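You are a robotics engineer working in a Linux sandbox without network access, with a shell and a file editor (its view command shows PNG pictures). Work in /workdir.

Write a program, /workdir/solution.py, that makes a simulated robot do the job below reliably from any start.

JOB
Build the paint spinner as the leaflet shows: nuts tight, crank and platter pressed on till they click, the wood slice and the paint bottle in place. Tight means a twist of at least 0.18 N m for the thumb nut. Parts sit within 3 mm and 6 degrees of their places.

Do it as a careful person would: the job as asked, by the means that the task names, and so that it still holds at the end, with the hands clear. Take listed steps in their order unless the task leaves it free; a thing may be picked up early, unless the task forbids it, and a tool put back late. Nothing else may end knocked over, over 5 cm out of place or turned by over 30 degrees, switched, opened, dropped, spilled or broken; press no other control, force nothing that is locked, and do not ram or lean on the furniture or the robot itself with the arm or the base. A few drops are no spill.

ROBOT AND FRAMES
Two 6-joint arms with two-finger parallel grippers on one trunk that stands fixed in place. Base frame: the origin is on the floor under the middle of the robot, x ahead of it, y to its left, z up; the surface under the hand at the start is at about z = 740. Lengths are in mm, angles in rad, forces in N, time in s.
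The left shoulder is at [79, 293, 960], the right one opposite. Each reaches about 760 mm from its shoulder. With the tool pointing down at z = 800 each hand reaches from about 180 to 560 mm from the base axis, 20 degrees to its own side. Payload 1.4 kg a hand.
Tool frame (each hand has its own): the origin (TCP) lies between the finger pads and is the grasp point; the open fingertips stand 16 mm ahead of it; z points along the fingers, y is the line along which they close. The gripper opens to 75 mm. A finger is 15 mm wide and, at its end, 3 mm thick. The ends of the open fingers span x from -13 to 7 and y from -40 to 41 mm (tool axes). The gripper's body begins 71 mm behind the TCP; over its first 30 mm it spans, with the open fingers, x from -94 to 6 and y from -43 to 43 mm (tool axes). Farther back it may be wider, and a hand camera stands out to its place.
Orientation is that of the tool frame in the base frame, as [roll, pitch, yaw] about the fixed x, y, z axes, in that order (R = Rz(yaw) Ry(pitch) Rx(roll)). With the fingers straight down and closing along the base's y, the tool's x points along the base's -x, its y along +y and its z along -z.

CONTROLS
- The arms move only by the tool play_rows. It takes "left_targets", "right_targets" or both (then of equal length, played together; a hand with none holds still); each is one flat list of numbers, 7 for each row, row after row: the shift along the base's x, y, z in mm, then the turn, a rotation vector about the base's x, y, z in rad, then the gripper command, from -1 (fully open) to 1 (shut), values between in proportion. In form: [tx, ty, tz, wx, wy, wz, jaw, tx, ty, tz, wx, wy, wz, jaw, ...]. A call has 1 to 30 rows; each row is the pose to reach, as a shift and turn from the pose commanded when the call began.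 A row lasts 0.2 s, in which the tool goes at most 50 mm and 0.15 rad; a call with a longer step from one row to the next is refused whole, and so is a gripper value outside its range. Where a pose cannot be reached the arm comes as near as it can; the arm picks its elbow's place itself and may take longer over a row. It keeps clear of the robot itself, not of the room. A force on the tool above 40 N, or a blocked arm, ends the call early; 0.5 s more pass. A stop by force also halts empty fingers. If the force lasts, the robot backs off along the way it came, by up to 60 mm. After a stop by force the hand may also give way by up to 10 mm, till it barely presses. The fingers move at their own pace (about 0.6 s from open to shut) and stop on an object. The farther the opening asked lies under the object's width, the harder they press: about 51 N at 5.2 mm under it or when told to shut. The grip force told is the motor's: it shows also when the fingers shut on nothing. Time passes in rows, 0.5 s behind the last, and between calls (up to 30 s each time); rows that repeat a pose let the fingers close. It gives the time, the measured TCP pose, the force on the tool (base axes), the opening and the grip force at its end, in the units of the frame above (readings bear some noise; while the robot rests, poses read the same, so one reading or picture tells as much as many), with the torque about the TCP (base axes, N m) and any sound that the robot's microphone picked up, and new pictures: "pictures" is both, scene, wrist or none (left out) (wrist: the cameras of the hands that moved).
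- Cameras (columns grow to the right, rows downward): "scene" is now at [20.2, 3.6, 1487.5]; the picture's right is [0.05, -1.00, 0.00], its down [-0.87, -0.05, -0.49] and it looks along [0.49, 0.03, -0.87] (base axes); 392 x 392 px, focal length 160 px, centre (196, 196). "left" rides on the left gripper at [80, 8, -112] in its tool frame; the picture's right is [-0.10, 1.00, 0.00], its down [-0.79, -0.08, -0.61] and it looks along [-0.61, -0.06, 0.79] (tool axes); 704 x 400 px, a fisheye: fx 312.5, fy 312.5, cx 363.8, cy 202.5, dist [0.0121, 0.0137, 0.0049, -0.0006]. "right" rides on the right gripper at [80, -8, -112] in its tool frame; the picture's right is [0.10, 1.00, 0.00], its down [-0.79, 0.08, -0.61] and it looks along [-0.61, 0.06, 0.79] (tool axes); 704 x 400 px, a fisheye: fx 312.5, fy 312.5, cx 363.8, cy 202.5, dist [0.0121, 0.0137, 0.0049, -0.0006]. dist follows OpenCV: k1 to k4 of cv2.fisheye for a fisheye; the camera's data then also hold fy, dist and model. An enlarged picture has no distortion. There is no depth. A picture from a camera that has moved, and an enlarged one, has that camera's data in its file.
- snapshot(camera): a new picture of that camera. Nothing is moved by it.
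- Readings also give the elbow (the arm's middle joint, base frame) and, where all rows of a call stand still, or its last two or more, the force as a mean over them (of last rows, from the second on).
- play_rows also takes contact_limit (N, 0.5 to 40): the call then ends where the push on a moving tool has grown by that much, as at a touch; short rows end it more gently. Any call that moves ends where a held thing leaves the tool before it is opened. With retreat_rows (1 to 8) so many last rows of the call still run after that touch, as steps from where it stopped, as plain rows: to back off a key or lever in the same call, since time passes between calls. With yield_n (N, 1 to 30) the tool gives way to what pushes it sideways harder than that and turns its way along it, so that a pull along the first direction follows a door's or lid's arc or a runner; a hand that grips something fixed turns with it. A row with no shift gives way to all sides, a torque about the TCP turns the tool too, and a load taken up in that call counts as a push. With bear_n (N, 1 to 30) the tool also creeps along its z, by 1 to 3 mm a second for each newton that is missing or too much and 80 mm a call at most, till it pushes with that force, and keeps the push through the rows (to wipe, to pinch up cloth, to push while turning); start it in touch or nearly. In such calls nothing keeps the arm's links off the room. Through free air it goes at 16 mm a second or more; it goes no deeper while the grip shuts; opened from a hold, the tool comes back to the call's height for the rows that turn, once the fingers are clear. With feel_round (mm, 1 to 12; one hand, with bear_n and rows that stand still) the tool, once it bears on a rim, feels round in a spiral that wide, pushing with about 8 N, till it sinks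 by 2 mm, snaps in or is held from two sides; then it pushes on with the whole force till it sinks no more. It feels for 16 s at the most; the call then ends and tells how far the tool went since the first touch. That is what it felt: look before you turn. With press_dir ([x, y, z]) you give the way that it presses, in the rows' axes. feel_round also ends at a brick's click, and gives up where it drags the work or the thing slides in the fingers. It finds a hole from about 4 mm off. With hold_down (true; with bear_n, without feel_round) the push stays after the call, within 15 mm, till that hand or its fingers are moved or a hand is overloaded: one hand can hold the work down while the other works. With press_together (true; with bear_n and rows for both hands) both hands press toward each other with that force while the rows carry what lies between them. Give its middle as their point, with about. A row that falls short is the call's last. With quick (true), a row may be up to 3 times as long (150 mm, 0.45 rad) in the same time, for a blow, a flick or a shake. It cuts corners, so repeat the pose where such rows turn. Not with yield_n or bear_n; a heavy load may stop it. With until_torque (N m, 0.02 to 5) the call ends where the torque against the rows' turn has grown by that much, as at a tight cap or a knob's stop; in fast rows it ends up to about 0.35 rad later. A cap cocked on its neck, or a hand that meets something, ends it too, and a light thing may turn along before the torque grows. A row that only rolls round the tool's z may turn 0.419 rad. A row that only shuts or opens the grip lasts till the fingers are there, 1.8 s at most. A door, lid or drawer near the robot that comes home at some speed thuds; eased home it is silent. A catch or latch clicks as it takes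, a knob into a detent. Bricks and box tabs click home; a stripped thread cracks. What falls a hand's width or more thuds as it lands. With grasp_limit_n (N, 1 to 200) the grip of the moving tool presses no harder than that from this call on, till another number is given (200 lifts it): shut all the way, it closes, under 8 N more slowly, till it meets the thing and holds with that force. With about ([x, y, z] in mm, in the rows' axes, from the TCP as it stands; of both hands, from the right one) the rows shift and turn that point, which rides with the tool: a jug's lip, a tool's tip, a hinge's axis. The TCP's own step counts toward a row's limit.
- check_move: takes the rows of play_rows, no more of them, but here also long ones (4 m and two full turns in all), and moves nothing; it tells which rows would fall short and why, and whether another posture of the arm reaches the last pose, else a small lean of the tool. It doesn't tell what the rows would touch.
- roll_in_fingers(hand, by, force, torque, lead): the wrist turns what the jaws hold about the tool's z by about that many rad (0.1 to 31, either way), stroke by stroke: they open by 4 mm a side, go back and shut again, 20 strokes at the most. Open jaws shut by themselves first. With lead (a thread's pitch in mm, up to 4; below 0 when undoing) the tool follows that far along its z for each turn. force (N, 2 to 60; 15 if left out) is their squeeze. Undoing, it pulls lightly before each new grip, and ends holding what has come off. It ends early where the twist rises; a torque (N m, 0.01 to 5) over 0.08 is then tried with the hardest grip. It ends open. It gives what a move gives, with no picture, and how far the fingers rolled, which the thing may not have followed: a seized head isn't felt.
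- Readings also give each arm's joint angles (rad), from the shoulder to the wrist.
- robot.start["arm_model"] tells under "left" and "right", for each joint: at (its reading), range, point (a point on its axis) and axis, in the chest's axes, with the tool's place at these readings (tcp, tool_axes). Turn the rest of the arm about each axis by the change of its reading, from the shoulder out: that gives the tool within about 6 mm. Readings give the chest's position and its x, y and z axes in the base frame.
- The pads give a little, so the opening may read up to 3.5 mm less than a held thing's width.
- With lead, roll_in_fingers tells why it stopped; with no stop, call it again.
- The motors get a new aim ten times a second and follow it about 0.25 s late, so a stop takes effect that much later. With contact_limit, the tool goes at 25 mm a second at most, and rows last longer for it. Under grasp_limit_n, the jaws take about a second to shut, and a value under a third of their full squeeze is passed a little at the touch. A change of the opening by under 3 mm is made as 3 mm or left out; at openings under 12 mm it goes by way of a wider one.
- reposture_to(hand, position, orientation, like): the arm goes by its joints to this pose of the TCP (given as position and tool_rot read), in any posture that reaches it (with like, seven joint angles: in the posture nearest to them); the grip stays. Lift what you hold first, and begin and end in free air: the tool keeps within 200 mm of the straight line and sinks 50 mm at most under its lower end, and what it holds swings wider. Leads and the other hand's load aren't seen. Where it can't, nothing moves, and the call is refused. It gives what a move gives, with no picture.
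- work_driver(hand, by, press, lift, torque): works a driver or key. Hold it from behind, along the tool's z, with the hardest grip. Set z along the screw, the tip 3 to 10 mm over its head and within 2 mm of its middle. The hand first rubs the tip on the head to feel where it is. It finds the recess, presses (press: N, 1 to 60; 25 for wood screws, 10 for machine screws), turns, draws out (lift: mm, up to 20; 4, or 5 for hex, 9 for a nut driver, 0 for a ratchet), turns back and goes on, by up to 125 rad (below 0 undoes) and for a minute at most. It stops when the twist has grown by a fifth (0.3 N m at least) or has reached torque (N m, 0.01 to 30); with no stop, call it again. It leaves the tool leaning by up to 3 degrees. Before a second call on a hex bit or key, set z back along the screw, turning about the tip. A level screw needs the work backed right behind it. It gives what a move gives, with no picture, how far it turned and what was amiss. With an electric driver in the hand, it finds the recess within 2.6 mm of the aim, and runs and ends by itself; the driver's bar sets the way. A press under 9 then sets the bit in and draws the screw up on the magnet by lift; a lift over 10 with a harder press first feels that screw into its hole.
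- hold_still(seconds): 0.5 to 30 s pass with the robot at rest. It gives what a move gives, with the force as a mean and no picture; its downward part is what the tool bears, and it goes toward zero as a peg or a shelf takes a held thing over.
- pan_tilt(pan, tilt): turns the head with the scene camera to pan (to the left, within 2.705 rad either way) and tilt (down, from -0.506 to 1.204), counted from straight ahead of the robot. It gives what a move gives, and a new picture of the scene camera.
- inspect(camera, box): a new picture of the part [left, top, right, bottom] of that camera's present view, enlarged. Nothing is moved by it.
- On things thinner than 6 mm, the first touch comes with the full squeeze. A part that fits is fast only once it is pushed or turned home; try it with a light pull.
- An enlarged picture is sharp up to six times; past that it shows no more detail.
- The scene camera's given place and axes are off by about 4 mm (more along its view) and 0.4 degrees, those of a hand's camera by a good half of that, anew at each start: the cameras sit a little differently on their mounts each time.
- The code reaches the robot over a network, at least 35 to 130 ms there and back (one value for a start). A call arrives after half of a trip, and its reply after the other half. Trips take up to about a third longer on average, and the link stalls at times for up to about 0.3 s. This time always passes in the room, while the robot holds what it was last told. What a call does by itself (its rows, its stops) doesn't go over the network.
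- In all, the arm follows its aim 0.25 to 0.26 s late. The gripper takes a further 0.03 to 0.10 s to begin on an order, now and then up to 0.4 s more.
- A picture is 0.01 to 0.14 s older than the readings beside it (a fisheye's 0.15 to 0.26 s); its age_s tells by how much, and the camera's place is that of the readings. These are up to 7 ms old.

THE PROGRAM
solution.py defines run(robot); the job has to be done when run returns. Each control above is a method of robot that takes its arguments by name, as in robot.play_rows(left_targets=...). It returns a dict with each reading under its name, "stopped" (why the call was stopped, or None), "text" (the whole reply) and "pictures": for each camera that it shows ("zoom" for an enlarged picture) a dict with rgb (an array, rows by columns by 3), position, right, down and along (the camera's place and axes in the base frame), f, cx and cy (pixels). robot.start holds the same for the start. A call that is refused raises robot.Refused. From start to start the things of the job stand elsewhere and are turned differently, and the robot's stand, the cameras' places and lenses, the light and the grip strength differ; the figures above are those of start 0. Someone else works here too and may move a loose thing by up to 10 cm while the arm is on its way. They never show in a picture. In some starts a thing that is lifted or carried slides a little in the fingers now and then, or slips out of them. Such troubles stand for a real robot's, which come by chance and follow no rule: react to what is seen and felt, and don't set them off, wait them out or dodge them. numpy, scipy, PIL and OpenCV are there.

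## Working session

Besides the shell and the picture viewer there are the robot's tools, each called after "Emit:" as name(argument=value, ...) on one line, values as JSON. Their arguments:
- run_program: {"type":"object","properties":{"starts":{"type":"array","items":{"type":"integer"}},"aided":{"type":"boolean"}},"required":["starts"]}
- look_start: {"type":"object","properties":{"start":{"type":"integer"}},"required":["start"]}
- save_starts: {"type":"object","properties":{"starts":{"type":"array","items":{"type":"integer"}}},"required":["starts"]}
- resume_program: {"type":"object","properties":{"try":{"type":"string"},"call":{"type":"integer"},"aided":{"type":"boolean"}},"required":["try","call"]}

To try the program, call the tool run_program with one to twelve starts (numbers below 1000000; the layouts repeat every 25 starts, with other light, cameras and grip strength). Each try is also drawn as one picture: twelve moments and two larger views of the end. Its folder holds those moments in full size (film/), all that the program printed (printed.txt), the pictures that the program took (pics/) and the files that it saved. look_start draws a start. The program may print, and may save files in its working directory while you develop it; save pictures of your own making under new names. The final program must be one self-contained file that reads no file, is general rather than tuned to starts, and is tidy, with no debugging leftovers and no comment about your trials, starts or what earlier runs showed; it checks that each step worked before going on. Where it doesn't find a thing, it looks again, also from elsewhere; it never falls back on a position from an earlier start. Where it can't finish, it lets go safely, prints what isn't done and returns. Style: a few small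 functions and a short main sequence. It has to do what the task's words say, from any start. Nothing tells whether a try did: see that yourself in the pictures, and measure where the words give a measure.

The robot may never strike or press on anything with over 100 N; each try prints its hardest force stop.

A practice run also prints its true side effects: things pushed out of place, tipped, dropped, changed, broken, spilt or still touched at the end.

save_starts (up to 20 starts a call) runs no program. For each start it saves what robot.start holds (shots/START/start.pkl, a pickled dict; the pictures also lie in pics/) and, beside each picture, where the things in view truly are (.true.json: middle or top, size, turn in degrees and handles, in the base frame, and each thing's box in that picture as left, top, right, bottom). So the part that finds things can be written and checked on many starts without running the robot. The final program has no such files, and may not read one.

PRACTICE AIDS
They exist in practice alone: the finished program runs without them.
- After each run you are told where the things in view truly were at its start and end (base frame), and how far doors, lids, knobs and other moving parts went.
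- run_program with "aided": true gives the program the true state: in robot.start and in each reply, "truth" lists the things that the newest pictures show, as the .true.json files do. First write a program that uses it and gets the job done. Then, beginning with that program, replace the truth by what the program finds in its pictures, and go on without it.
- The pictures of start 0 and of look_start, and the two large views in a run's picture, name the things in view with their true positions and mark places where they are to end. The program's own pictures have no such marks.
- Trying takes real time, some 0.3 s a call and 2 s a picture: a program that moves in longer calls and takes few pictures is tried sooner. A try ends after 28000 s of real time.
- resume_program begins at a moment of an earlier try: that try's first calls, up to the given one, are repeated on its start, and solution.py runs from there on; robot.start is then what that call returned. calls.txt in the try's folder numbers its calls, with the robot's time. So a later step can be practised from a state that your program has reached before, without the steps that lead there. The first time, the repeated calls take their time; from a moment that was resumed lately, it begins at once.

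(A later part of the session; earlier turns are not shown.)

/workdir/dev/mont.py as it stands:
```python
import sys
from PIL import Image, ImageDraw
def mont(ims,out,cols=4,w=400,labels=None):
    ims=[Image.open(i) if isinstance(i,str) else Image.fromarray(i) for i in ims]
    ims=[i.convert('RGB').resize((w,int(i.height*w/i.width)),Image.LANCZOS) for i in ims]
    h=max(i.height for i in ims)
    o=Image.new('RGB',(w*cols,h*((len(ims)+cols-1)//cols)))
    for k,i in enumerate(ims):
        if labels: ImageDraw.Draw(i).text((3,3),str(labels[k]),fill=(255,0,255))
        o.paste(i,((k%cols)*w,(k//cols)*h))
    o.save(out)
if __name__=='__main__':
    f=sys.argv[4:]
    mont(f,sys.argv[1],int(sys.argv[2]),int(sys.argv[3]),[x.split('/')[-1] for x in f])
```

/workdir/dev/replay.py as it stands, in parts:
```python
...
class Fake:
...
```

```bash
cd /workdir; cat > /tmp/a.py <<'E'
exec(open('/workdir/dev/lib.py').read())
F=Fake('runs/030_start205')
for i,e in enumerate(F.log[:13]):
    r=e[2]
    if i: 
        for k,v in e[1].items():
            if 'targets' in k: print(k,'\n',np.reshape(v,(-1,7)))
    print(i,[ (np.array(r[f'{k}_position']),np.array(r[f'{k}_tool_rot']), r[f'{k}_joint angles']) for k in ('left','right')], r.get('stopped'))
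E
python /tmp/a.py
```

```text
0 [(array([ 313.7,  238.9, 1025.3]), array([ 3.13, -0.01, -3.14]), [0.206, 0.143, 0.0, 1.491, 1.515, 1.576, 0.206]), (array([ 315.7, -108.5,  961.7]), array([-3.14,  0.  , -3.14]), [0.571, 0.321, 0.0, 1.524, 1.297, 1.573, 0.565])] None
left_targets 
 [[ -39.18   10.48   -1.32   -0.01   -0.04   -0.     -1.  ]
 [ -78.36   20.95   -2.63   -0.01   -0.08   -0.     -1.  ]
 [-117.54   31.43   -3.95   -0.02   -0.13   -0.     -1.  ]
 [-156.72   41.91   -5.26   -0.02   -0.17   -0.     -1.  ]
 [-156.72   41.91   -5.26   -0.02   -0.17   -0.     -1.  ]
 [-200.11   37.81   -3.9    -0.02   -0.11    0.02   -1.  ]
 [-243.49   33.71   -2.54   -0.03   -0.05    0.04   -1.  ]
 [-286.87   29.6    -1.19   -0.03    0.01    0.06   -1.  ]
 [-330.25   25.5     0.17   -0.03    0.06    0.08   -1.  ]
 [-373.63   21.4     1.53   -0.04    0.12    0.09   -1.  ]
 [-417.01   17.3     2.89   -0.05    0.18    0.11   -1.  ]
 [-397.38   -5.59   -0.69   -0.09    0.17    0.17   -1.  ]
 [-377.75  -28.49   -4.27   -0.13    0.17    0.22   -1.  ]
 [-356.54  -37.91   -7.1    -0.18    0.16    0.28   -1.  ]
 [-335.34  -47.32   -9.93   -0.23    0.14    0.33   -1.  ]
 [-306.28  -19.25  -12.84   -0.2     0.12    0.35   -1.  ]]
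1 [(array([ 156.3,  278.8, 1020.2]), array([-3.12,  0.17,  3.14]), [0.161, -0.628, 0.0, 2.072, 1.527, 1.58, 0.157]), (array([ 315.8, -108.6,  961.7]), array([-3.14,  0.  , -3.14]), [0.571, 0.321, 0.0, 1.524, 1.297, 1.573, 0.565])] None
right_targets 
 [[ 0.  0.  0.  0.  0.  0. -1.]
 [ 0.  0.  0.  0.  0.  0. -1.]
 [ 0.  0.  0.  0.  0.  0. -1.]]
2 [(array([ 156.3,  278.8, 1020.1]), array([-3.12,  0.17,  3.14]), [0.161, -0.627, 0.0, 2.072, 1.527, 1.58, 0.157]), (array([ 315.8, -108.6,  961.7]), array([-3.14,  0.  , -3.14]), [0.571, 0.321, 0.0, 1.524, 1.297, 1.573, 0.565])] None
right_targets 
 [[ 0.88  0.4   9.82  0.   -0.01  0.   -1.  ]
 [ 0.83  0.37 16.15  0.   -0.01  0.   -1.  ]
 [ 0.88  0.4  21.08  0.   -0.    0.   -1.  ]
 [ 1.07  0.52 24.89 -0.    0.01  0.   -1.  ]
 [ 1.09  0.54 31.55 -0.    0.01  0.   -1.  ]
 [ 1.11  0.55 38.21 -0.    0.01  0.   -1.  ]
 [ 1.11  0.55 38.21 -0.    0.01  0.   -1.  ]]
3 [(array([ 156.3,  278.8, 1020.1]), array([-3.12,  0.17,  3.14]), [0.161, -0.627, 0.0, 2.072, 1.527, 1.58, 0.157]), (array([ 316.2, -108.8, 1000.1]), array([-3.14, -0.  , -3.14]), [0.569, 0.335, 0.0, 1.354, 1.457, 1.573, 0.565])] None
left_targets 
 [[ 0.  0.  0.  0.  0.  0. -1.]
 [ 0.  0.  0.  0.  0.  0. -1.]
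 [ 0.  0.  0.  0.  0.  0. -1.]]
4 [(array([ 156.2,  278.8, 1020. ]), array([-3.12,  0.17,  3.14]), [0.161, -0.627, 0.0, 2.072, 1.527, 1.58, 0.157]), (array([ 316.1, -108.7, 1000.1]), array([-3.14, -0.  , -3.14]), [0.569, 0.335, 0.0, 1.354, 1.457, 1.573, 0.565])] None
left_targets 
 [[ -40.58   10.      3.43    0.02    0.05   -0.     -1.  ]
 [ -81.16   20.01    6.87    0.03    0.1    -0.     -1.  ]
 [-121.74   30.01   10.3     0.05    0.15   -0.     -1.  ]
 [-162.32   40.01   13.73    0.06    0.2    -0.01   -1.  ]
 [-202.9    50.01   17.16    0.08    0.25   -0.01   -1.  ]
 [-243.48   60.02   20.6     0.09    0.3    -0.01   -1.  ]
 [-284.06   70.02   24.03    0.11    0.35   -0.01   -1.  ]
 [-289.86   71.75   34.38    0.12    0.37   -0.01   -1.  ]
 [-295.61   73.47   44.88    0.13    0.4    -0.01   -1.  ]
 [-301.31   75.17   55.55    0.13    0.42   -0.01   -1.  ]
 [-306.97   76.86   66.39    0.14    0.45   -0.01   -1.  ]
 [-306.97   76.86   66.39    0.14    0.45   -0.01   -1.  ]]
5 [(array([ 155.6,  278.8, 1019. ]), array([-3.12,  0.17,  3.14]), [0.161, -0.63, 0.0, 2.075, 1.527, 1.58, 0.157]), (array([ 316.2, -108.7, 1000.1]), array([-3.14, -0.  , -3.14]), [0.569, 0.335, 0.0, 1.354, 1.457, 1.573, 0.565])] None
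right_targets 
 [[ 0.  0.  0.  0.  0.  0. -1.]
 [ 0.  0.  0.  0.  0.  0. -1.]
 [ 0.  0.  0.  0.  0.  0. -1.]]
6 [(array([ 155.6,  278.9, 1019. ]), array([-3.12,  0.17,  3.14]), [0.161, -0.63, 0.0, 2.075, 1.527, 1.58, 0.157]), (array([ 316.2, -108.7, 1000.1]), array([-3.14, -0.  , -3.14]), [0.569, 0.335, 0.0, 1.354, 1.457, 1.573, 0.565])] None
right_targets 
 [[   0.42   -0.09    6.38   -0.      0.     -0.     -1.  ]
 [ -19.25  -15.65   18.09    0.     -0.      0.     -1.  ]
 [ -54.69  -41.9    25.52    0.     -0.      0.     -1.  ]
 [ -84.64  -65.53   26.73    0.01   -0.03   -0.     -1.  ]
 [-114.6   -89.16   27.94    0.03   -0.06   -0.     -1.  ]
 [-144.56 -112.79   29.16    0.04   -0.08   -0.     -1.  ]
 [-133.8  -107.26   37.56    0.05   -0.1    -0.     -1.  ]
 [-133.8  -107.26   37.56    0.05   -0.1    -0.     -1.  ]]
7 [(array([ 155.5,  278.8, 1019. ]), array([-3.12,  0.17,  3.14]), [0.162, -0.63, 0.0, 2.075, 1.527, 1.58, 0.157]), (array([ 180.7, -216. , 1034.6]), array([ 3.1 ,  0.09, -3.14]), [0.475, -0.389, 0.0, 1.906, 1.527, 1.573, 0.471])] None
left_targets 
 [[ 0.  0.  0.  0.  0.  0. -1.]
 [ 0.  0.  0.  0.  0.  0. -1.]
 [ 0.  0.  0.  0.  0.  0. -1.]]
8 [(array([ 155.5,  278.9, 1018.9]), array([-3.12,  0.17,  3.14]), [0.161, -0.63, 0.0, 2.077, 1.527, 1.58, 0.157]), (array([ 180.7, -215.8, 1034.7]), array([ 3.1 ,  0.09, -3.14]), [0.475, -0.389, 0.0, 1.904, 1.527, 1.573, 0.471])] None
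left_targets 
 [[ -40.08    9.9     3.38    0.02    0.05   -0.     -1.  ]
 [ -80.16   19.79    6.77    0.03    0.09   -0.     -1.  ]
 [-120.25   29.69   10.15    0.05    0.14   -0.     -1.  ]
 [-160.33   39.59   13.53    0.06    0.19   -0.     -1.  ]
 [-200.41   49.48   16.91    0.08    0.24   -0.     -1.  ]
 [-240.49   59.38   20.3     0.09    0.28   -0.     -1.  ]
 [-280.58   69.28   23.68    0.11    0.33   -0.     -1.  ]
 [-286.42   70.9    34.01    0.12    0.36   -0.     -1.  ]
 [-292.21   72.49   44.51    0.12    0.38   -0.     -1.  ]
 [-297.95   74.06   55.17    0.13    0.41   -0.     -1.  ]
 [-303.65   75.6    65.99    0.14    0.43   -0.     -1.  ]
 [-303.65   75.6    65.99    0.14    0.43   -0.     -1.  ]]
9 [(array([ 154.4,  278.8, 1018. ]), array([-3.12,  0.17,  3.14]), [0.161, -0.634, 0.0, 2.082, 1.527, 1.58, 0.157]), (array([ 180.7, -215.8, 1034.7]), array([ 3.1 ,  0.09, -3.14]), [0.475, -0.389, 0.0, 1.904, 1.527, 1.573, 0.471])] None
right_targets 
 [[ 0.  0.  0.  0.  0.  0. -1.]
 [ 0.  0.  0.  0.  0.  0. -1.]
 [ 0.  0.  0.  0.  0.  0. -1.]]
10 [(array([ 154.4,  278.9, 1018. ]), array([-3.12,  0.17,  3.14]), [0.161, -0.634, 0.0, 2.082, 1.527, 1.58, 0.157]), (array([ 180.7, -215.8, 1034.8]), array([ 3.1 ,  0.09, -3.14]), [0.475, -0.389, 0.0, 1.904, 1.527, 1.573, 0.471])] None
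right_targets 
 [[ -29.01  -30.31    3.73   -0.06    0.02   -0.     -1.  ]
 [ -58.01  -60.62    7.46   -0.12    0.05   -0.     -1.  ]
 [ -87.02  -90.93   11.18   -0.18    0.07   -0.     -1.  ]
 [-116.02 -121.25   14.91   -0.24    0.1    -0.     -1.  ]
 [-145.03 -151.56   18.64   -0.3     0.12   -0.     -1.  ]
 [-174.03 -181.87   22.37   -0.36    0.14   -0.     -1.  ]
 [-203.04 -212.18   26.09   -0.43    0.17   -0.     -1.  ]
 [-206.08 -220.1    37.1    -0.44    0.17   -0.     -1.  ]
 [-207.61 -224.09   45.89   -0.45    0.18   -0.     -1.  ]
 [-209.15 -228.07   54.78   -0.47    0.18   -0.     -1.  ]
 [-210.68 -232.05   63.78   -0.49    0.19   -0.     -1.  ]
 [-212.21 -236.02   72.88   -0.51    0.2    -0.     -1.  ]
 [-212.21 -236.02   72.88   -0.51    0.2    -0.     -1.  ]]
11 [(array([ 154.4,  278.9, 1017.9]), array([-3.12,  0.17,  3.14]), [0.161, -0.634, 0.0, 2.082, 1.527, 1.58, 0.157]), (array([ 180.7, -216.6, 1034.8]), array([ 3.1 ,  0.09, -3.14]), [0.469, -0.389, 0.0, 1.904, 1.529, 1.573, 0.468])] None
right_targets 
 [[ 0.  0.  0.  0.  0.  0. -1.]
 [ 0.  0.  0.  0.  0.  0. -1.]
 [ 0.  0.  0.  0.  0.  0. -1.]]
12 [(array([ 154.3,  278.9, 1017.9]), array([-3.12,  0.17,  3.14]), [0.161, -0.634, 0.0, 2.082, 1.527, 1.58, 0.157]), (array([ 180.8, -216.6, 1034.9]), array([ 3.1 ,  0.09, -3.14]), [0.469, -0.389, 0.0, 1.904, 1.529, 1.573, 0.468])] None
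```

```bash
cd /workdir; grep -n -E "SETBACK|CARRY|RETRY" runs/030_start202/notes.txt | head -70
```

```text
4:  13 CARRY cover left 0.00 False [359.8 111.9] [440. 510.] 8.61
24:  45 CARRY base left 20.00 False [490.8  71.9] [390.8 131.9] 1.77
45:  88 CARRY washer left 0.00 True [329.7 524.7] [393.  195.9] 1.63
71: 119 CARRY washer left 0.00 True [336.3 408.9] [387.5 129.4] 1.65
97: 150 CARRY washer left 0.00 True [292.  183.3] [384.1  87.5] 2.06
126: 184 CARRY large gear left 0.00 True [507.7 357.9] [393.  195.7] 1.36
153: 216 CARRY medium gear left 0.00 True [389.3 319.3] [387.4 129.6] 1.53
183: 251 CARRY small gear left 0.00 True [536.3 501.5] [383.9  86.6] 2.31
209: 282 CARRY sleeve left 20.00 True [597.9 171.3] [398.2 257.5] 4.74
242: 319 CARRY sleeve left 30.00 True [625.2 374.5] [377.2  13. ] 6.39
273: 355 CARRY cover left 0.00 True [440.2 508.8] [388.1 135.9] 1.76
317: 407 CARRY thumb nut left 0.00 True [329.1 -68.2] [397.6 257. ] 1.26
417: 559 CARRY thumb nut right 10.00 True [ 466.6 -144.1] [377.7  15.4] 2.28
548: 745 CARRY crank right 30.00 False [ 607.4 -367.2] [320. -60.] 13.22
561: 763 SETBACK the fingers do not get round the crank
562: 763 RETRY 2
564: 777 CARRY crank right 37.00 False [ 607.2 -366.9] [320. -60.] 13.77
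576: 792 SETBACK the fingers do not get round the crank
577: 792 RETRY 3
579: 806 CARRY crank right 42.00 False [ 607.2 -366.9] [320. -60.] 14.26
591: 821 SETBACK the fingers do not get round the crank
592: 821 RETRY 4
594: 835 CARRY crank right 30.00 False [ 607.2 -366.9] [320. -60.] 14.63
604: 848 SETBACK the fingers do not get round the crank
605: 848 RETRY 5
607: 862 CARRY crank right 47.00 False [ 607.3 -366.9] [320. -60.] 15.11
630: 895 CARRY crank left 0.00 True [325.3 -53.1] [394.2 196.6] 1.96
676: 949 CARRY splash guard right 20.00 True [ 597.8 -202.8] [385.1  88.5] 4.39
689: 966 SETBACK the fingers do not get round the splash guard
690: 966 RETRY 2
692: 980 CARRY splash guard right 20.00 True [ 598.1 -203.2] [385.1  88.4] 4.50
705: 997 SETBACK the fingers do not get round the splash guard
706: 997 RETRY 3
708:1012 CARRY splash guard right 20.00 True [ 598.1 -203.2] [384.9  88.4] 6.05
721:1028 SETBACK the fingers do not get round the splash guard
722:1028 RETRY 4
724:1042 CARRY splash guard right 20.00 True [ 598.1 -203.2] [384.9  88.4] 5.94
737:1059 SETBACK the fingers do not get round the splash guard
738:1059 RETRY 5
740:1074 CARRY splash guard right 30.00 True [ 596.  -202.4] [384.9  88.4] 6.64
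795:1133 CARRY platter left 47.00 False [636.8 -45.9] [460. 420.] 11.49
813:1165 CARRY platter left 0.00 True [462.9 418.5] [385.   88.5] 2.15
880:1237 CARRY wood slice right 20.00 True [ 367.8 -245.2] [385.3  89.2] 5.47
932:1293 CARRY paint bottle right 30.00 True [ 477.9 -192.6] [331.8  29.7] 6.87
```

```bash
cd /workdir; cat dev/src/g_plan.py; cat dev/src/d_parts.py
```

```text
# ---------------------------------------------------------------- planning who grips what, and how

TILTS = np.array([-32, -22, -12, 0, 10, 20, 30, 37, 42, 47, 50, 53, 55, 57, 59, 61]) * DEG
RELAY_COST = 4.0


@dataclass
class Carry:
    """One arm takes a thing, with the tool at grip in the thing's frame, from one pose to another."""
    cost: float
    arm: Arm = None
    key: tuple = None
    pinch: Pinch = None
    grip: np.ndarray = None
    start: np.ndarray = None
    end: np.ndarray = None
    to_seat: bool = False


def grips_of(kind):
    """Poses of the tool in the thing's frame, their tilts and their pinches. A steep grip reaches for a far thing,
    and takes it high enough to keep the camera off the table."""
    grips = []
    for pinch, tilt in itertools.product(kind.pinches, TILTS):
        height, short = pinch.height - 7.5 * min(tilt, 0), max(6 - 7.7 * tilt, 0)
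        needed = 88 * np.sin(tilt) - 114 * np.cos(tilt) - 2
        if needed > max(height, min(height + 12, kind.shape.height - 6)):
            continue
        for turn in pinch.turns:
            rotation, lowest = tool_rotation(turn, tilt), [*pinch.at, max(height, needed)] - rot(UP * turn)[:, 0] * short
            grips.append((pose(lowest - rotation @ [FINGER[0, 1], 0, FINGER[0, 0]], rotation), tilt, pinch))
    return map(np.array, zip(*grips))


def reach_costs(arms, tools, rise, spare=1.0):
    """For each arm, the cost of working at these tool poses and up to rise above them."""
    low = tools.reshape(-1, 4, 4)
    costs = []
    for arm in arms:
        joints, stretch = arm.joints(low)
        fine = arm.reaches(low, spare) & arm.reaches(pose(UP * rise) @ low, spare)
        fine &= (np.abs(joints[5]) < 1.92 - 0.25 * spare) & (np.abs(joints[4]) < 1.0) & (joints[3] > -1.3)
        cost = 0.25 * joints[5] ** 2 + (np.maximum(stretch - 485 + 40 * spare, 0) / 28) ** 2 + np.maximum(stretch - 502, 0)
        costs.append(np.where(fine, cost, np.inf))
    return np.reshape(costs, (2, *tools.shape[:-2]))


def clearances(tools, width, things):
    """How near the hand comes to any of the things at each tool pose; the fingertips may skim a surface."""
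    points = hand_points(width) @ tools[:, :3, :3].transpose(0, 2, 1) + tools[:, None, :3, 3]
    points[..., 2] = np.maximum(points[..., 2], points[..., 2].min(axis=1, keepdims=True) + 6)
    gaps = np.full(points.shape[:2], 15.0)
    for thing in things:
        if np.linalg.norm(tools[0, :2, 3] - thing.frame[:2, 3]) < thing.shape.radius + 280:
            local = apply(inv(thing.frame), points)
            near = (np.hypot(local[..., 0], local[..., 1]) < thing.shape.radius + 15) & (local[..., 2] < thing.shape.height + 15)
            gaps[near] = np.min([gaps[near]] + [layer.gap(local[near]) for layer in thing.shape.layers], axis=0)
    return gaps.min(axis=1)


class Holds:
    """The cost of each arm's each grip on a thing at one pose, and the turn of the thing that goes with it.
    The hand has to reach up to rise above it; a tilt of lean costs 1."""

    def __init__(self, arms, kind, frame, obstacles, rise=30, lean=0.7, spare=1.0):
        self.arms, self.kind, (self.grips, tilts, self.pinches), frames = arms, kind, grips_of(kind), kind.alike(frame)
        tools = frames @ self.grips[:, None]
        costs = reach_costs(arms, tools, rise, spare) + ((tilts / lean) ** 2 + 8 * np.maximum(tilts - 0.8, 0))[:, None]
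        gaps = np.zeros(costs.shape[1:])
        for pinch in kind.pinches:
            usable = (costs.min(axis=0) < 50) & (self.pinches == pinch)[:, None]
            if usable.any():
                gaps[usable] = clearances(tools[usable], pinch.opening, obstacles)
        costs += np.where(gaps > 2, 6 / np.maximum(gaps, 2), np.inf)
        self.costs, self.frames = costs.min(axis=2), frames[costs.argmin(axis=2)]
        self.costs += 1.5 * (self.pinches != kind.pinches[0])
        self.costs += [[0.7 * arm.misses[kind, number] for number in range(len(tilts))] for arm in arms]

    def carry_to(self, other):
        costs = self.costs + other.costs
        side, k = best = np.unravel_index(costs.argmin(), costs.shape)
        return Carry(costs[best], self.arms[side], (self.kind, k), self.pinches[k], self.grips[k],
                     self.frames[best], other.frames[best])


def room_at(table, top, obstacles, shape, frames):
    """How far a shape at each of these poses stays from the obstacles and the table's edge."""
    free = np.uint8(top)
    for thing in obstacles:
        cv2.fillConvexPoly(free, cv2.convexHull(np.int32(table.cell(apply(thing.frame, thing.shape.hull))[:, ::-1])), 0)
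    cells = table.cell(shape.footprint() @ frames[:, :3, :3].transpose(0, 2, 1) + frames[:, None, :3, 3])
    return cv2.distanceTransform(free, cv2.DIST_L2, 5)[cells[..., 0], cells[..., 1]].min(axis=1)


def table_poses(xs, ys, yaws):
    turns = np.array([upright(0, 0, 0, yaw) for yaw in yaws])
    return (np.array([upright(x, y, TABLE_Z) for x in xs for y in ys])[:, None] @ turns).reshape(-1, 4, 4)


def plan_relay(bench, thing, here, seated, keep_out=()):
    """Carry a thing to a free spot from where it goes on to its seat most easily."""
    kind, others = thing.kind, bench.others(thing)
    yaws = yaw_of(thing.frame) + np.arange(24 if kind.symmetry == 1 else 1) * 15 * DEG
    spots = table_poses(np.arange(200, 640, 20), np.arange(-540, 541, 30), yaws)
    room = room_at(bench.table, bench.top, others + list(keep_out), thing.shape, spots)
    spots, room = spots[room > 14], room[room > 14]
    extra = 25 / room + np.linalg.norm(spots[:, :2, 3] - thing.frame[:2, 3], axis=1) / 500
    grips, tilts, _ = grips_of(kind)
    frames = kind.alike(spots)[:, ::3]
    rough = np.dstack([reach_costs(bench.arms, frames @ grip, 30).min(axis=2) for grip in grips]) + (tilts / 0.7) ** 2
    first, second = ((rough + holds.costs[:, None]).min(axis=(0, 2)) for holds in (here, seated))
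    carries = []
    for k in np.argsort(first + np.minimum(second, 3 * RELAY_COST) + extra)[:12]:
        there = Holds(bench.arms, kind, spots[k], others + list(keep_out))
        carries.append(here.carry_to(there))
        carries[-1].cost += min(there.carry_to(seated).cost, 3 * RELAY_COST) + extra[k] + RELAY_COST
    return min(carries, key=lambda carry: carry.cost, default=Carry(np.inf))


def holds_on(bench, thing, obstacles):
    return Holds(bench.arms, thing.kind, thing.frame, obstacles, 10, spare=0.1)


def plan_aside(bench, thing, site, keep_out):
    """Carry a thing to a free spot that suits a base at this site."""
    seat = next(seat for seat in bench.steps if seat.kind is thing.kind.part)
    seated = Holds(bench.arms, thing.kind, site @ seat.frame(), [], seat.entry + 15, 0.25)
    return plan_relay(bench, thing, holds_on(bench, thing, bench.things), seated, keep_out)


def walled_in(bench, thing):
    """Whether the spinner, by the time that the thing is needed, will bar the hand's way to it."""
    turn = max(number for number, seat in enumerate(bench.steps) if seat.kind is thing.kind.part)
    built = Thing(BASE, bench.base.frame, assembly(bench.steps[:turn]))
    now, then = (holds_on(bench, thing, [base]).costs.min() for base in (bench.base, built))
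    return then > now + 2 * RELAY_COST


def blocker_of(bench, thing):
    """A part that has to go before the hand can get at a thing, or None."""
    def free(obstacles):
        return np.isfinite(holds_on(bench, thing, obstacles).costs.min())

    near = sorted(bench.loose(), key=lambda other: apart(other.frame, thing.frame))[1:6]
    return None if free(bench.things) else next((other for other in near if free(bench.others(other))), None)


def plan_carry(bench, thing, seat):
    """Straight to the seat where that is easy, else by way of the table."""
    here = holds_on(bench, thing, bench.things)
    seated = Holds(bench.arms, thing.kind, bench.base.frame @ seat.frame(), bench.others(thing), seat.entry + 15, 0.25)
    direct = here.carry_to(seated)
    direct.to_seat = True
    if direct.cost < seated.costs.min() + RELAY_COST + 3:
        return direct
    return min(direct, plan_relay(bench, thing, here, seated), key=lambda carry: carry.cost)


def tipped_back(thing, angle):
    """The pose over the table of a fallen part that is turned by an angle toward upright."""
    turned = pose(rotation=rot([0, -angle, 0]))
    return shifted(turned, -UP * apply(turned @ thing.shape.rest, thing.shape.whole.hull)[:, 2].min())


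def plan_tumble(bench, thing):
    """Carry a fallen part to a free spot, turned about the line between the fingers as near upright as the hand can.
    Failing that, lay it where this can be done."""
    here, lean, others = holds_on(bench, thing, bench.things), lean_of(thing.shape.rest), bench.others(thing)
    spots = table_poses(np.arange(200, 600, 40), np.arange(-520, 521, 40), np.arange(12) * 30 * DEG)
    room = room_at(bench.table, bench.top, others, thing.shape, spots)
    spots, extra = spots[room > 25], 100 / room[room > 25]
    extra += np.linalg.norm(spots[:, :2, 3] - thing.frame[:2, 3], axis=1) / 500
    later = reach_costs(bench.arms, spots @ here.grips[0], 30).min(axis=0) + 3 * RELAY_COST
    carries = []
    for k in np.flatnonzero(np.isfinite(here.costs.min(axis=0))):
        grip, pinch = here.grips[k], here.pinches[k]
        angles = [angle for angle in np.arange(lean, min(lean - 20 * DEG, 65 * DEG), -2 * DEG)
                  if apply(tipped_back(thing, angle) @ grip, hand_points(pinch.opening))[:, 2].min() > 1]
        for angle in angles[:1] + angles[4:5] + [0]:
            ends = spots @ tipped_back(thing, angle)
            costs = reach_costs(bench.arms, ends @ grip, 30) + here.costs[:, k, None] + extra
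            costs += (lean - angle) / (3 * DEG) + (0 if angle else later)
            carries += [Carry(costs[side, n], bench.arms[side], (thing.kind, k), pinch, grip, here.frames[side, k], ends[n])
                        for side in (0, 1) for n in np.argsort(costs[side])[:60] if np.isfinite(costs[side, n])]
    return next((carry for carry in sorted(carries, key=lambda carry: carry.cost)
                 if clearances((carry.end @ carry.grip)[None], carry.pinch.opening, others)[0] > 8), Carry(np.inf))


def sweep(start, end):
    """Poses on the way between two poses on the table."""
    turn = wrap(yaw_of(end) - yaw_of(start))
    return [upright(*(start[:3, 3] + part * (end[:3, 3] - start[:3, 3])), yaw_of(start) + part * turn)
            for part in np.linspace(0, 1, 6)]


def board_gaps(frames, thing):
    points = apply(thing.frame, thing.shape.footprint())
    return np.array([BASE.shape.layers[0].gap(apply(inv(frame), points)).min() for frame in frames])


def in_the_way(bench, site):
    """The things that the base would come too near on its way to a site."""
    frames, found = sweep(bench.base.frame, site), []
    for thing in bench.others(bench.base):
        if min(apart(frame, thing.frame) for frame in frames) < BASE.shape.radius + thing.shape.radius + 20:
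            gaps = board_gaps(frames, thing)
            if gaps[1:].min() < min(19, gaps[0] - 1):
                found.append(thing)
    return found


def strain(arms, sites):
    """How hard the pins of a base at these poses are to reach."""
    total = 0
    for x in STUDS + AXLES:
        pins = (sites @ [x, ROW_Y, 0, 1])[:, :2]
        reach = np.min([np.linalg.norm(pins - (SHOULDER[arm.side] + arm.slip)[:2], axis=1) for arm in arms], axis=0)
        total += (np.maximum(reach - 430, 0) / 12 if x in STUDS else np.maximum(reach - 450, 0) / 22) ** 2
    return total


def leaves_room(bench, site):
    """Whether a hand can set the sleeves, beside the gears, on a base at this site."""
    built = [Thing(BASE, site, assembly([seat for seat in bench.steps if seat.kind in GEARS]))]
    return all(Holds(bench.arms, SLEEVE, site @ seat.frame(), built, 60, 0.1, 1.8).costs.min() < 15
               for seat in bench.steps if seat.kind is SLEEVE)


def plan_site(bench):
    """Where the base is best built on: where it stands, or near by once some things are out of the way."""
    base = bench.base.frame
    sites = table_poses(base[0, 3] + np.arange(-240, 1, 10), base[1, 3] + np.arange(-160, 161, 20),
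                        yaw_of(base) + np.arange(-9, 10) * 10 * DEG)
    sites = sites[(room_at(bench.table, bench.top, [], BASE.shape, sites) > 10) & (strain(bench.arms, sites) < 6)]
    corners = BASE.shape.layers[0].hull[::6]
    best = strain(bench.arms, base[None])[0] + 50 * (not leaves_room(bench, base)), base
    costs = [RELAY_COST + np.linalg.norm(apply(site, corners) - apply(base, corners), axis=1).max() / 80 for site in sites]
    for cost, k in sorted(zip(costs + strain(bench.arms, sites), range(len(sites))))[:400]:
        if cost < best[0]:
            cost += sum(RELAY_COST / 2 if thing.kind else np.inf for thing in in_the_way(bench, sites[k]))
            if cost < best[0] and leaves_room(bench, sites[k]):
                best = cost, sites[k]
    return best[1]


# ---------------------------------------------------------------- the kit (outlines stop short of the bevels)

BOARD_TOP, ROW_Y, WELL = 18.0, 5.0, (112.0, -43.0)
STUDS, AXLES = (-122.0, 122.0), (-60.2, 6.4, 48.5)
ROUND = 0


@dataclass(eq=False)
class Pinch:
    """A way to take hold of a thing."""
    width: float             # between the fingers
    height: float            # of the fingertips over the thing's underside
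    at: tuple = (0.0, 0.0)
    turns: tuple = (0.0,)
    squeeze: float = 200.0

    @property
    def opening(self):
        return min(75.0, self.width + 14)


@dataclass(eq=False)
class Kind:
    name: str
    count: int
    tint: tuple              # logarithm of its colour over that of the table's wood
    symmetry: int            # how often it looks the same in a full turn
    shape: Shape
    pinches: list
    least: float = 0.18      # evidence that a picture has to give of it
    falls: list = field(default_factory=list)    # the same part as it lies when it has fallen over

    def __post_init__(self):
        self.part, self.fallen = self, isinstance(self.shape, Tipped)

    def may_fall(self, angle, width, point, symmetry=1, ends=0, spin=0, shape=None):
        """Add a way to lie: spun about its axis and tipped over by angles in degrees. To be stood up, it is pinched
        across this point of it; to be shifted only, also by its flat ends where their distance is given."""
        tipped = Tipped(shape or self.shape, rot([0, angle * DEG, 0]) @ rot(UP * spin * DEG))
        (x, y, z), middle = apply(tipped.rest, [point, (0, 0, ends / 2)])
        pinches = [Pinch(width, max(1.5, z - 6), (x + ahead, y), (turn,), self.pinches[0].squeeze)
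                   for turn, ahead in ((0, 10), (np.pi, 3))]
        pinches += [Pinch(ends, middle[2] - 6, middle[:2], (-np.pi / 2, np.pi / 2))] if ends else []
        self.falls.append(replace(self, symmetry=symmetry, shape=tipped, pinches=pinches, least=0.1, falls=[]))
        self.falls[-1].part = self

    def alike(self, frame):
        """The poses that put such a thing in the same place."""
        count = self.symmetry or 24
        return frame[..., None, :, :] @ [upright(0, 0, 0, 2 * np.pi * k / count) for k in range(count)]


@dataclass(eq=False)
class Thing:
    kind: Kind
    frame: np.ndarray
    shape: Shape


def gear(teeth, height):
    pitch = 1.75 * teeth
    flank = (pitch - 4.5, 2.3), (pitch - 0.4, 2.4), (pitch + 2.85, 0.7)
    return Shape(Layer(0.4, 9.6, cog(teeth, *flank)), Layer(9.6, height - 0.8, circle(8.9), circle(4.25)))


def base_shape():
    layers = [Layer(0.5, 17.5, rectangle(280, 134), circle(14.9, *WELL))]
    for places, radius, tip, height in (STUDS, 2.9, 2.0, 61.0), (AXLES, 3.95, 2.5, 45.6):
        for x in places:
            layers += [Layer(BOARD_TOP, height - 2.7, circle(radius, x, ROW_Y)),
                       Layer(height - 0.2, height, circle(tip, x, ROW_Y))]
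    return Shape(*layers)


def cover_shape():
    holes = [circle(3.75, x) for x in STUDS] + [circle(9.8, x) for x in AXLES]
    return Shape(Layer(0.5, 7.5, rectangle(272, 42), *holes), Layer(7.5, 11.1, circle(14.9, AXLES[2]), holes[-1]))


def ring(low, high, *radii):
    return Layer(low, high, *map(circle, radii))


def tube(height, outer, inner):
    return Shape(ring(0.65, height - 0.75, outer, inner), ring(height - 0.7, height, outer - 0.6, inner + 0.65))


def nut_shape():
    def dodecagons(*radii):
        return [circle(radius, corners=12, first=15 * DEG) for radius in radii]

    return Shape(Layer(4.5, 12.3, *dodecagons(13, 3.3)), Layer(12.3, 13, *dodecagons(12.4, 3.9)),
                 Layer(3.8, 3.9, *dodecagons(12.4, 3.9)), ring(0.6, 3.8, 6.5, 3.4))


def crank_shape():
    arm = np.vstack([circle(18, corners=12)[3:10], circle(8.5, 31.5, corners=12)[[10, 11, 0, 1, 2]]])
    handle = [Layer(z - 1, z, circle(radius, 31.5)) for z, radius in ((18.7, 6.4), (35.1, 7.4), (39.1, 4.95))]
    return Shape(Layer(12.5, 18.4, arm), ring(1.5, 8.7, 17.9), *handle)


BASE = Kind("base", 1, (0.27, 0.27, 0.3), 1, base_shape(), [Pinch(8, 22, (AXLES[1], ROW_Y), np.arange(24) * 15 * DEG)])
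COVER = Kind("cover", 1, (-0.56, -0.07, 0.72), 1, cover_shape(), [Pinch(42, 1.5, (0, 0), (0, np.pi))], 0.36)
GUARD = Kind("splash guard", 1, (0.11, 0.29, 0.58), ROUND,
             Shape(ring(1, 34.6, 54, 50.8), ring(0.8, 2.6, 50.8, 15.6)), [Pinch(3, 22, (0, 52.4), (0, np.pi))])
LARGE_GEAR = Kind("large gear", 1, (0.31, 0.29, -0.7), 24, gear(24, 38), [Pinch(18, 15)])
PLATTER = Kind("platter", 1, (-0.86, 0.13, 0.5), ROUND,
               Shape(ring(16.5, 20.5, 28.9, 24.8), ring(13.5, 16.5, 28.9), ring(0.8, 13.5, 13)), [Pinch(58, 10)])
MEDIUM_GEAR = Kind("medium gear", 1, (-0.72, 0, -0.18), 14, gear(14, 21), [Pinch(18, 11.5)])
SLICE = Kind("wood slice", 1, (0.41, 0.44, 0.48), ROUND, Shape(ring(15.6, 16.1, 21.9), ring(0.8, 14.9, 24)), [Pinch(48, 9)])
SMALL_GEAR = Kind("small gear", 1, (-0.17, -1.0, -0.88), 10, gear(10, 38), [Pinch(18, 15)])
CRANK = Kind("crank", 1, (0.44, 0.11, -0.18), 1, crank_shape(),
             [Pinch(36, 4, (0, 0), (0, np.pi)), Pinch(58, 8, (11, 0), (-np.pi / 2, np.pi / 2))])
BOTTLE = Kind("paint bottle", 1, (0.19, 0.07, -1.35), ROUND,
              Shape(ring(1.1, 43.7, 14.1), ring(51.6, 61.8, 8.1), ring(61.8, 77.5, 1.6)), [Pinch(28, 30, squeeze=20)])
NUT = Kind("thumb nut", 2, (0.1, 0.05, -0.55), 12, nut_shape(), [Pinch(25.5, 5.5)])
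WASHER = Kind("washer", 3, (0.32, 0.5, 0.8), ROUND, tube(8, 11, 4.35), [Pinch(22, 1.5)])
SLEEVE = Kind("sleeve", 2, (-1.2, -1.05, -0.73), ROUND, tube(22, 9, 3.35), [Pinch(18, 4)])
PUSH_POINT = Kind("point to push on", 0, (), ROUND, Shape(ring(0, 0, 1)), [Pinch(0, 0, (3, 0))])
GEARS = LARGE_GEAR, MEDIUM_GEAR, SMALL_GEAR
PARTS = COVER, LARGE_GEAR, PLATTER, MEDIUM_GEAR, SLICE, SMALL_GEAR, CRANK, BOTTLE, NUT, WASHER, SLEEVE

WHOLE_CRANK = Shape(CRANK.shape.layers[0], ring(0.8, 9, 17.9, 8.9), ring(9, 12.5, 17.5), Layer(19.5, 36, circle(7.4, 31.5)), CRANK.shape.layers[-1])
WASHER.may_fall(90, 22, (0, 0, 3), 2, ends=8)
SLEEVE.may_fall(90, 18, (0, 0, 9), 2, ends=22)
BOTTLE.may_fall(90, 28, (0, 0, 26))
NUT.may_fall(90, 25.5, (0, 0, 5.5), ends=13)
NUT.may_fall(180, 25.5, (3, 0, 7), 12)
SMALL_GEAR.may_fall(111, 18, (0, 0, 24), spin=18)
PLATTER.may_fall(40, 58, (0, 0, 16))
PLATTER.may_fall(180, 58, (3, 0, 15), ROUND)
CRANK.may_fall(155, 36, (-3, 0, 10), spin=180, shape=WHOLE_CRANK)
CRANK.may_fall(95, 14.8, (31.5, 0, 25.5), ends=19, spin=72, shape=WHOLE_CRANK)
CRANK.may_fall(95, 14.8, (31.5, 0, 25.5), ends=19, spin=-72, shape=WHOLE_CRANK)


@dataclass(eq=False)
class Seat:
    """A part's place on the base. Entry is the height over it at which the part first meets its pin or rim,
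    rise the height at which it rests until it is screwed or pressed home."""
    kind: Kind
    x: float
    y: float
    z: float
    entry: float
    rise: float = 0.0
    yaw: float = 0.0

    def frame(self):
        return upright(self.x, self.y, self.z + self.rise, self.yaw)


def assembly(seats):
    return Shape(*BASE.shape.layers, *(layer.moved(seat.frame()) for seat in seats for layer in seat.kind.shape.layers))


def leaflet_steps():
    large, medium, small = AXLES
    return [*(Seat(WASHER, x, ROW_Y, 18, 27.6) for x in AXLES),
            *(Seat(kind, x, ROW_Y, 26, 19.6) for kind, x in zip(GEARS, AXLES)),
            *(Seat(SLEEVE, x, ROW_Y, 18, 43) for x in STUDS),
            Seat(COVER, 0, ROW_Y, 40, 24),
            *(Seat(NUT, x, ROW_Y, 48, 7.5, rise=5.5) for x in STUDS),
            Seat(CRANK, large, ROW_Y, 55, 7, rise=2),
            Seat(GUARD, small, ROW_Y, 48, 4),
            Seat(PLATTER, small, ROW_Y, 55, 7, rise=2),
            Seat(SLICE, small, ROW_Y, 70.5, 5),
            Seat(BOTTLE, *WELL, 6, 12)]


# ---------------------------------------------------------------- the hand (tool frame)

# Cross-sections of a finger: z, x on the camera's side, x on the far side, thickness.
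FINGER = np.array([[16, 5.6, -1.9, 2.9], [10, 6, -8.9, 3.7], [0, 7, -17.2, 4.7], [-10, 8, -23.9, 5.4],
                   [-28, 9, -34.8, 10.8], [-45, 10, -75.8, 17.1], [-60, 12, -94, 23]])
BODY = box_points((-94, 10), (-48, 48), (-68, -100), step=15)


def finger_sections(width, sign):
    return np.array([box_points((near, far), (sign * width / 2, sign * (width / 2 + thick)), (z, z))[::2]
                     for z, near, far, thick in FINGER])


def hand_points(width):
    """Points all over the fingers, the gripper's body, its camera and the camera's line of sight."""
    points = [BODY, box_points((68, 94), (-22, 22), (-98, -126), step=11), np.linspace((28, 0, -35), (80, 0, -112), 10)]
    for z in np.r_[16:-12:-3, -15:-60:-6]:
        near, far, thick = (np.interp(-z, -FINGER[:, 0], column) for column in FINGER.T[1:])
        side = box_points((near, far - 3), (width / 2, width / 2 + thick), (z, z), step=7)[::2]
        points += [side, side * [1, -1, 1]]
    return np.vstack(points)


class FingerOutline:
    """The edges of the fingers that stand out in the hand's own picture."""

    def __init__(self, width):
        corners = [finger_sections(width, sign)[:-1] for sign in (1, -1)]
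        lines = [np.vstack([c[::-1, 2], c[:1, 0], c[:, 1]]) for c in corners]
        ends = np.vstack([np.stack([line[:-1], line[1:]], axis=1) for line in lines])
        self.points = np.linspace(ends[:, 0], ends[:, 1], 17)[1::2].reshape(-1, 3)
        self.tangents = np.tile(unit(ends[:, 1] - ends[:, 0]), (8, 1))

    def edges(self, *_):
        return self.points, self.tangents
```

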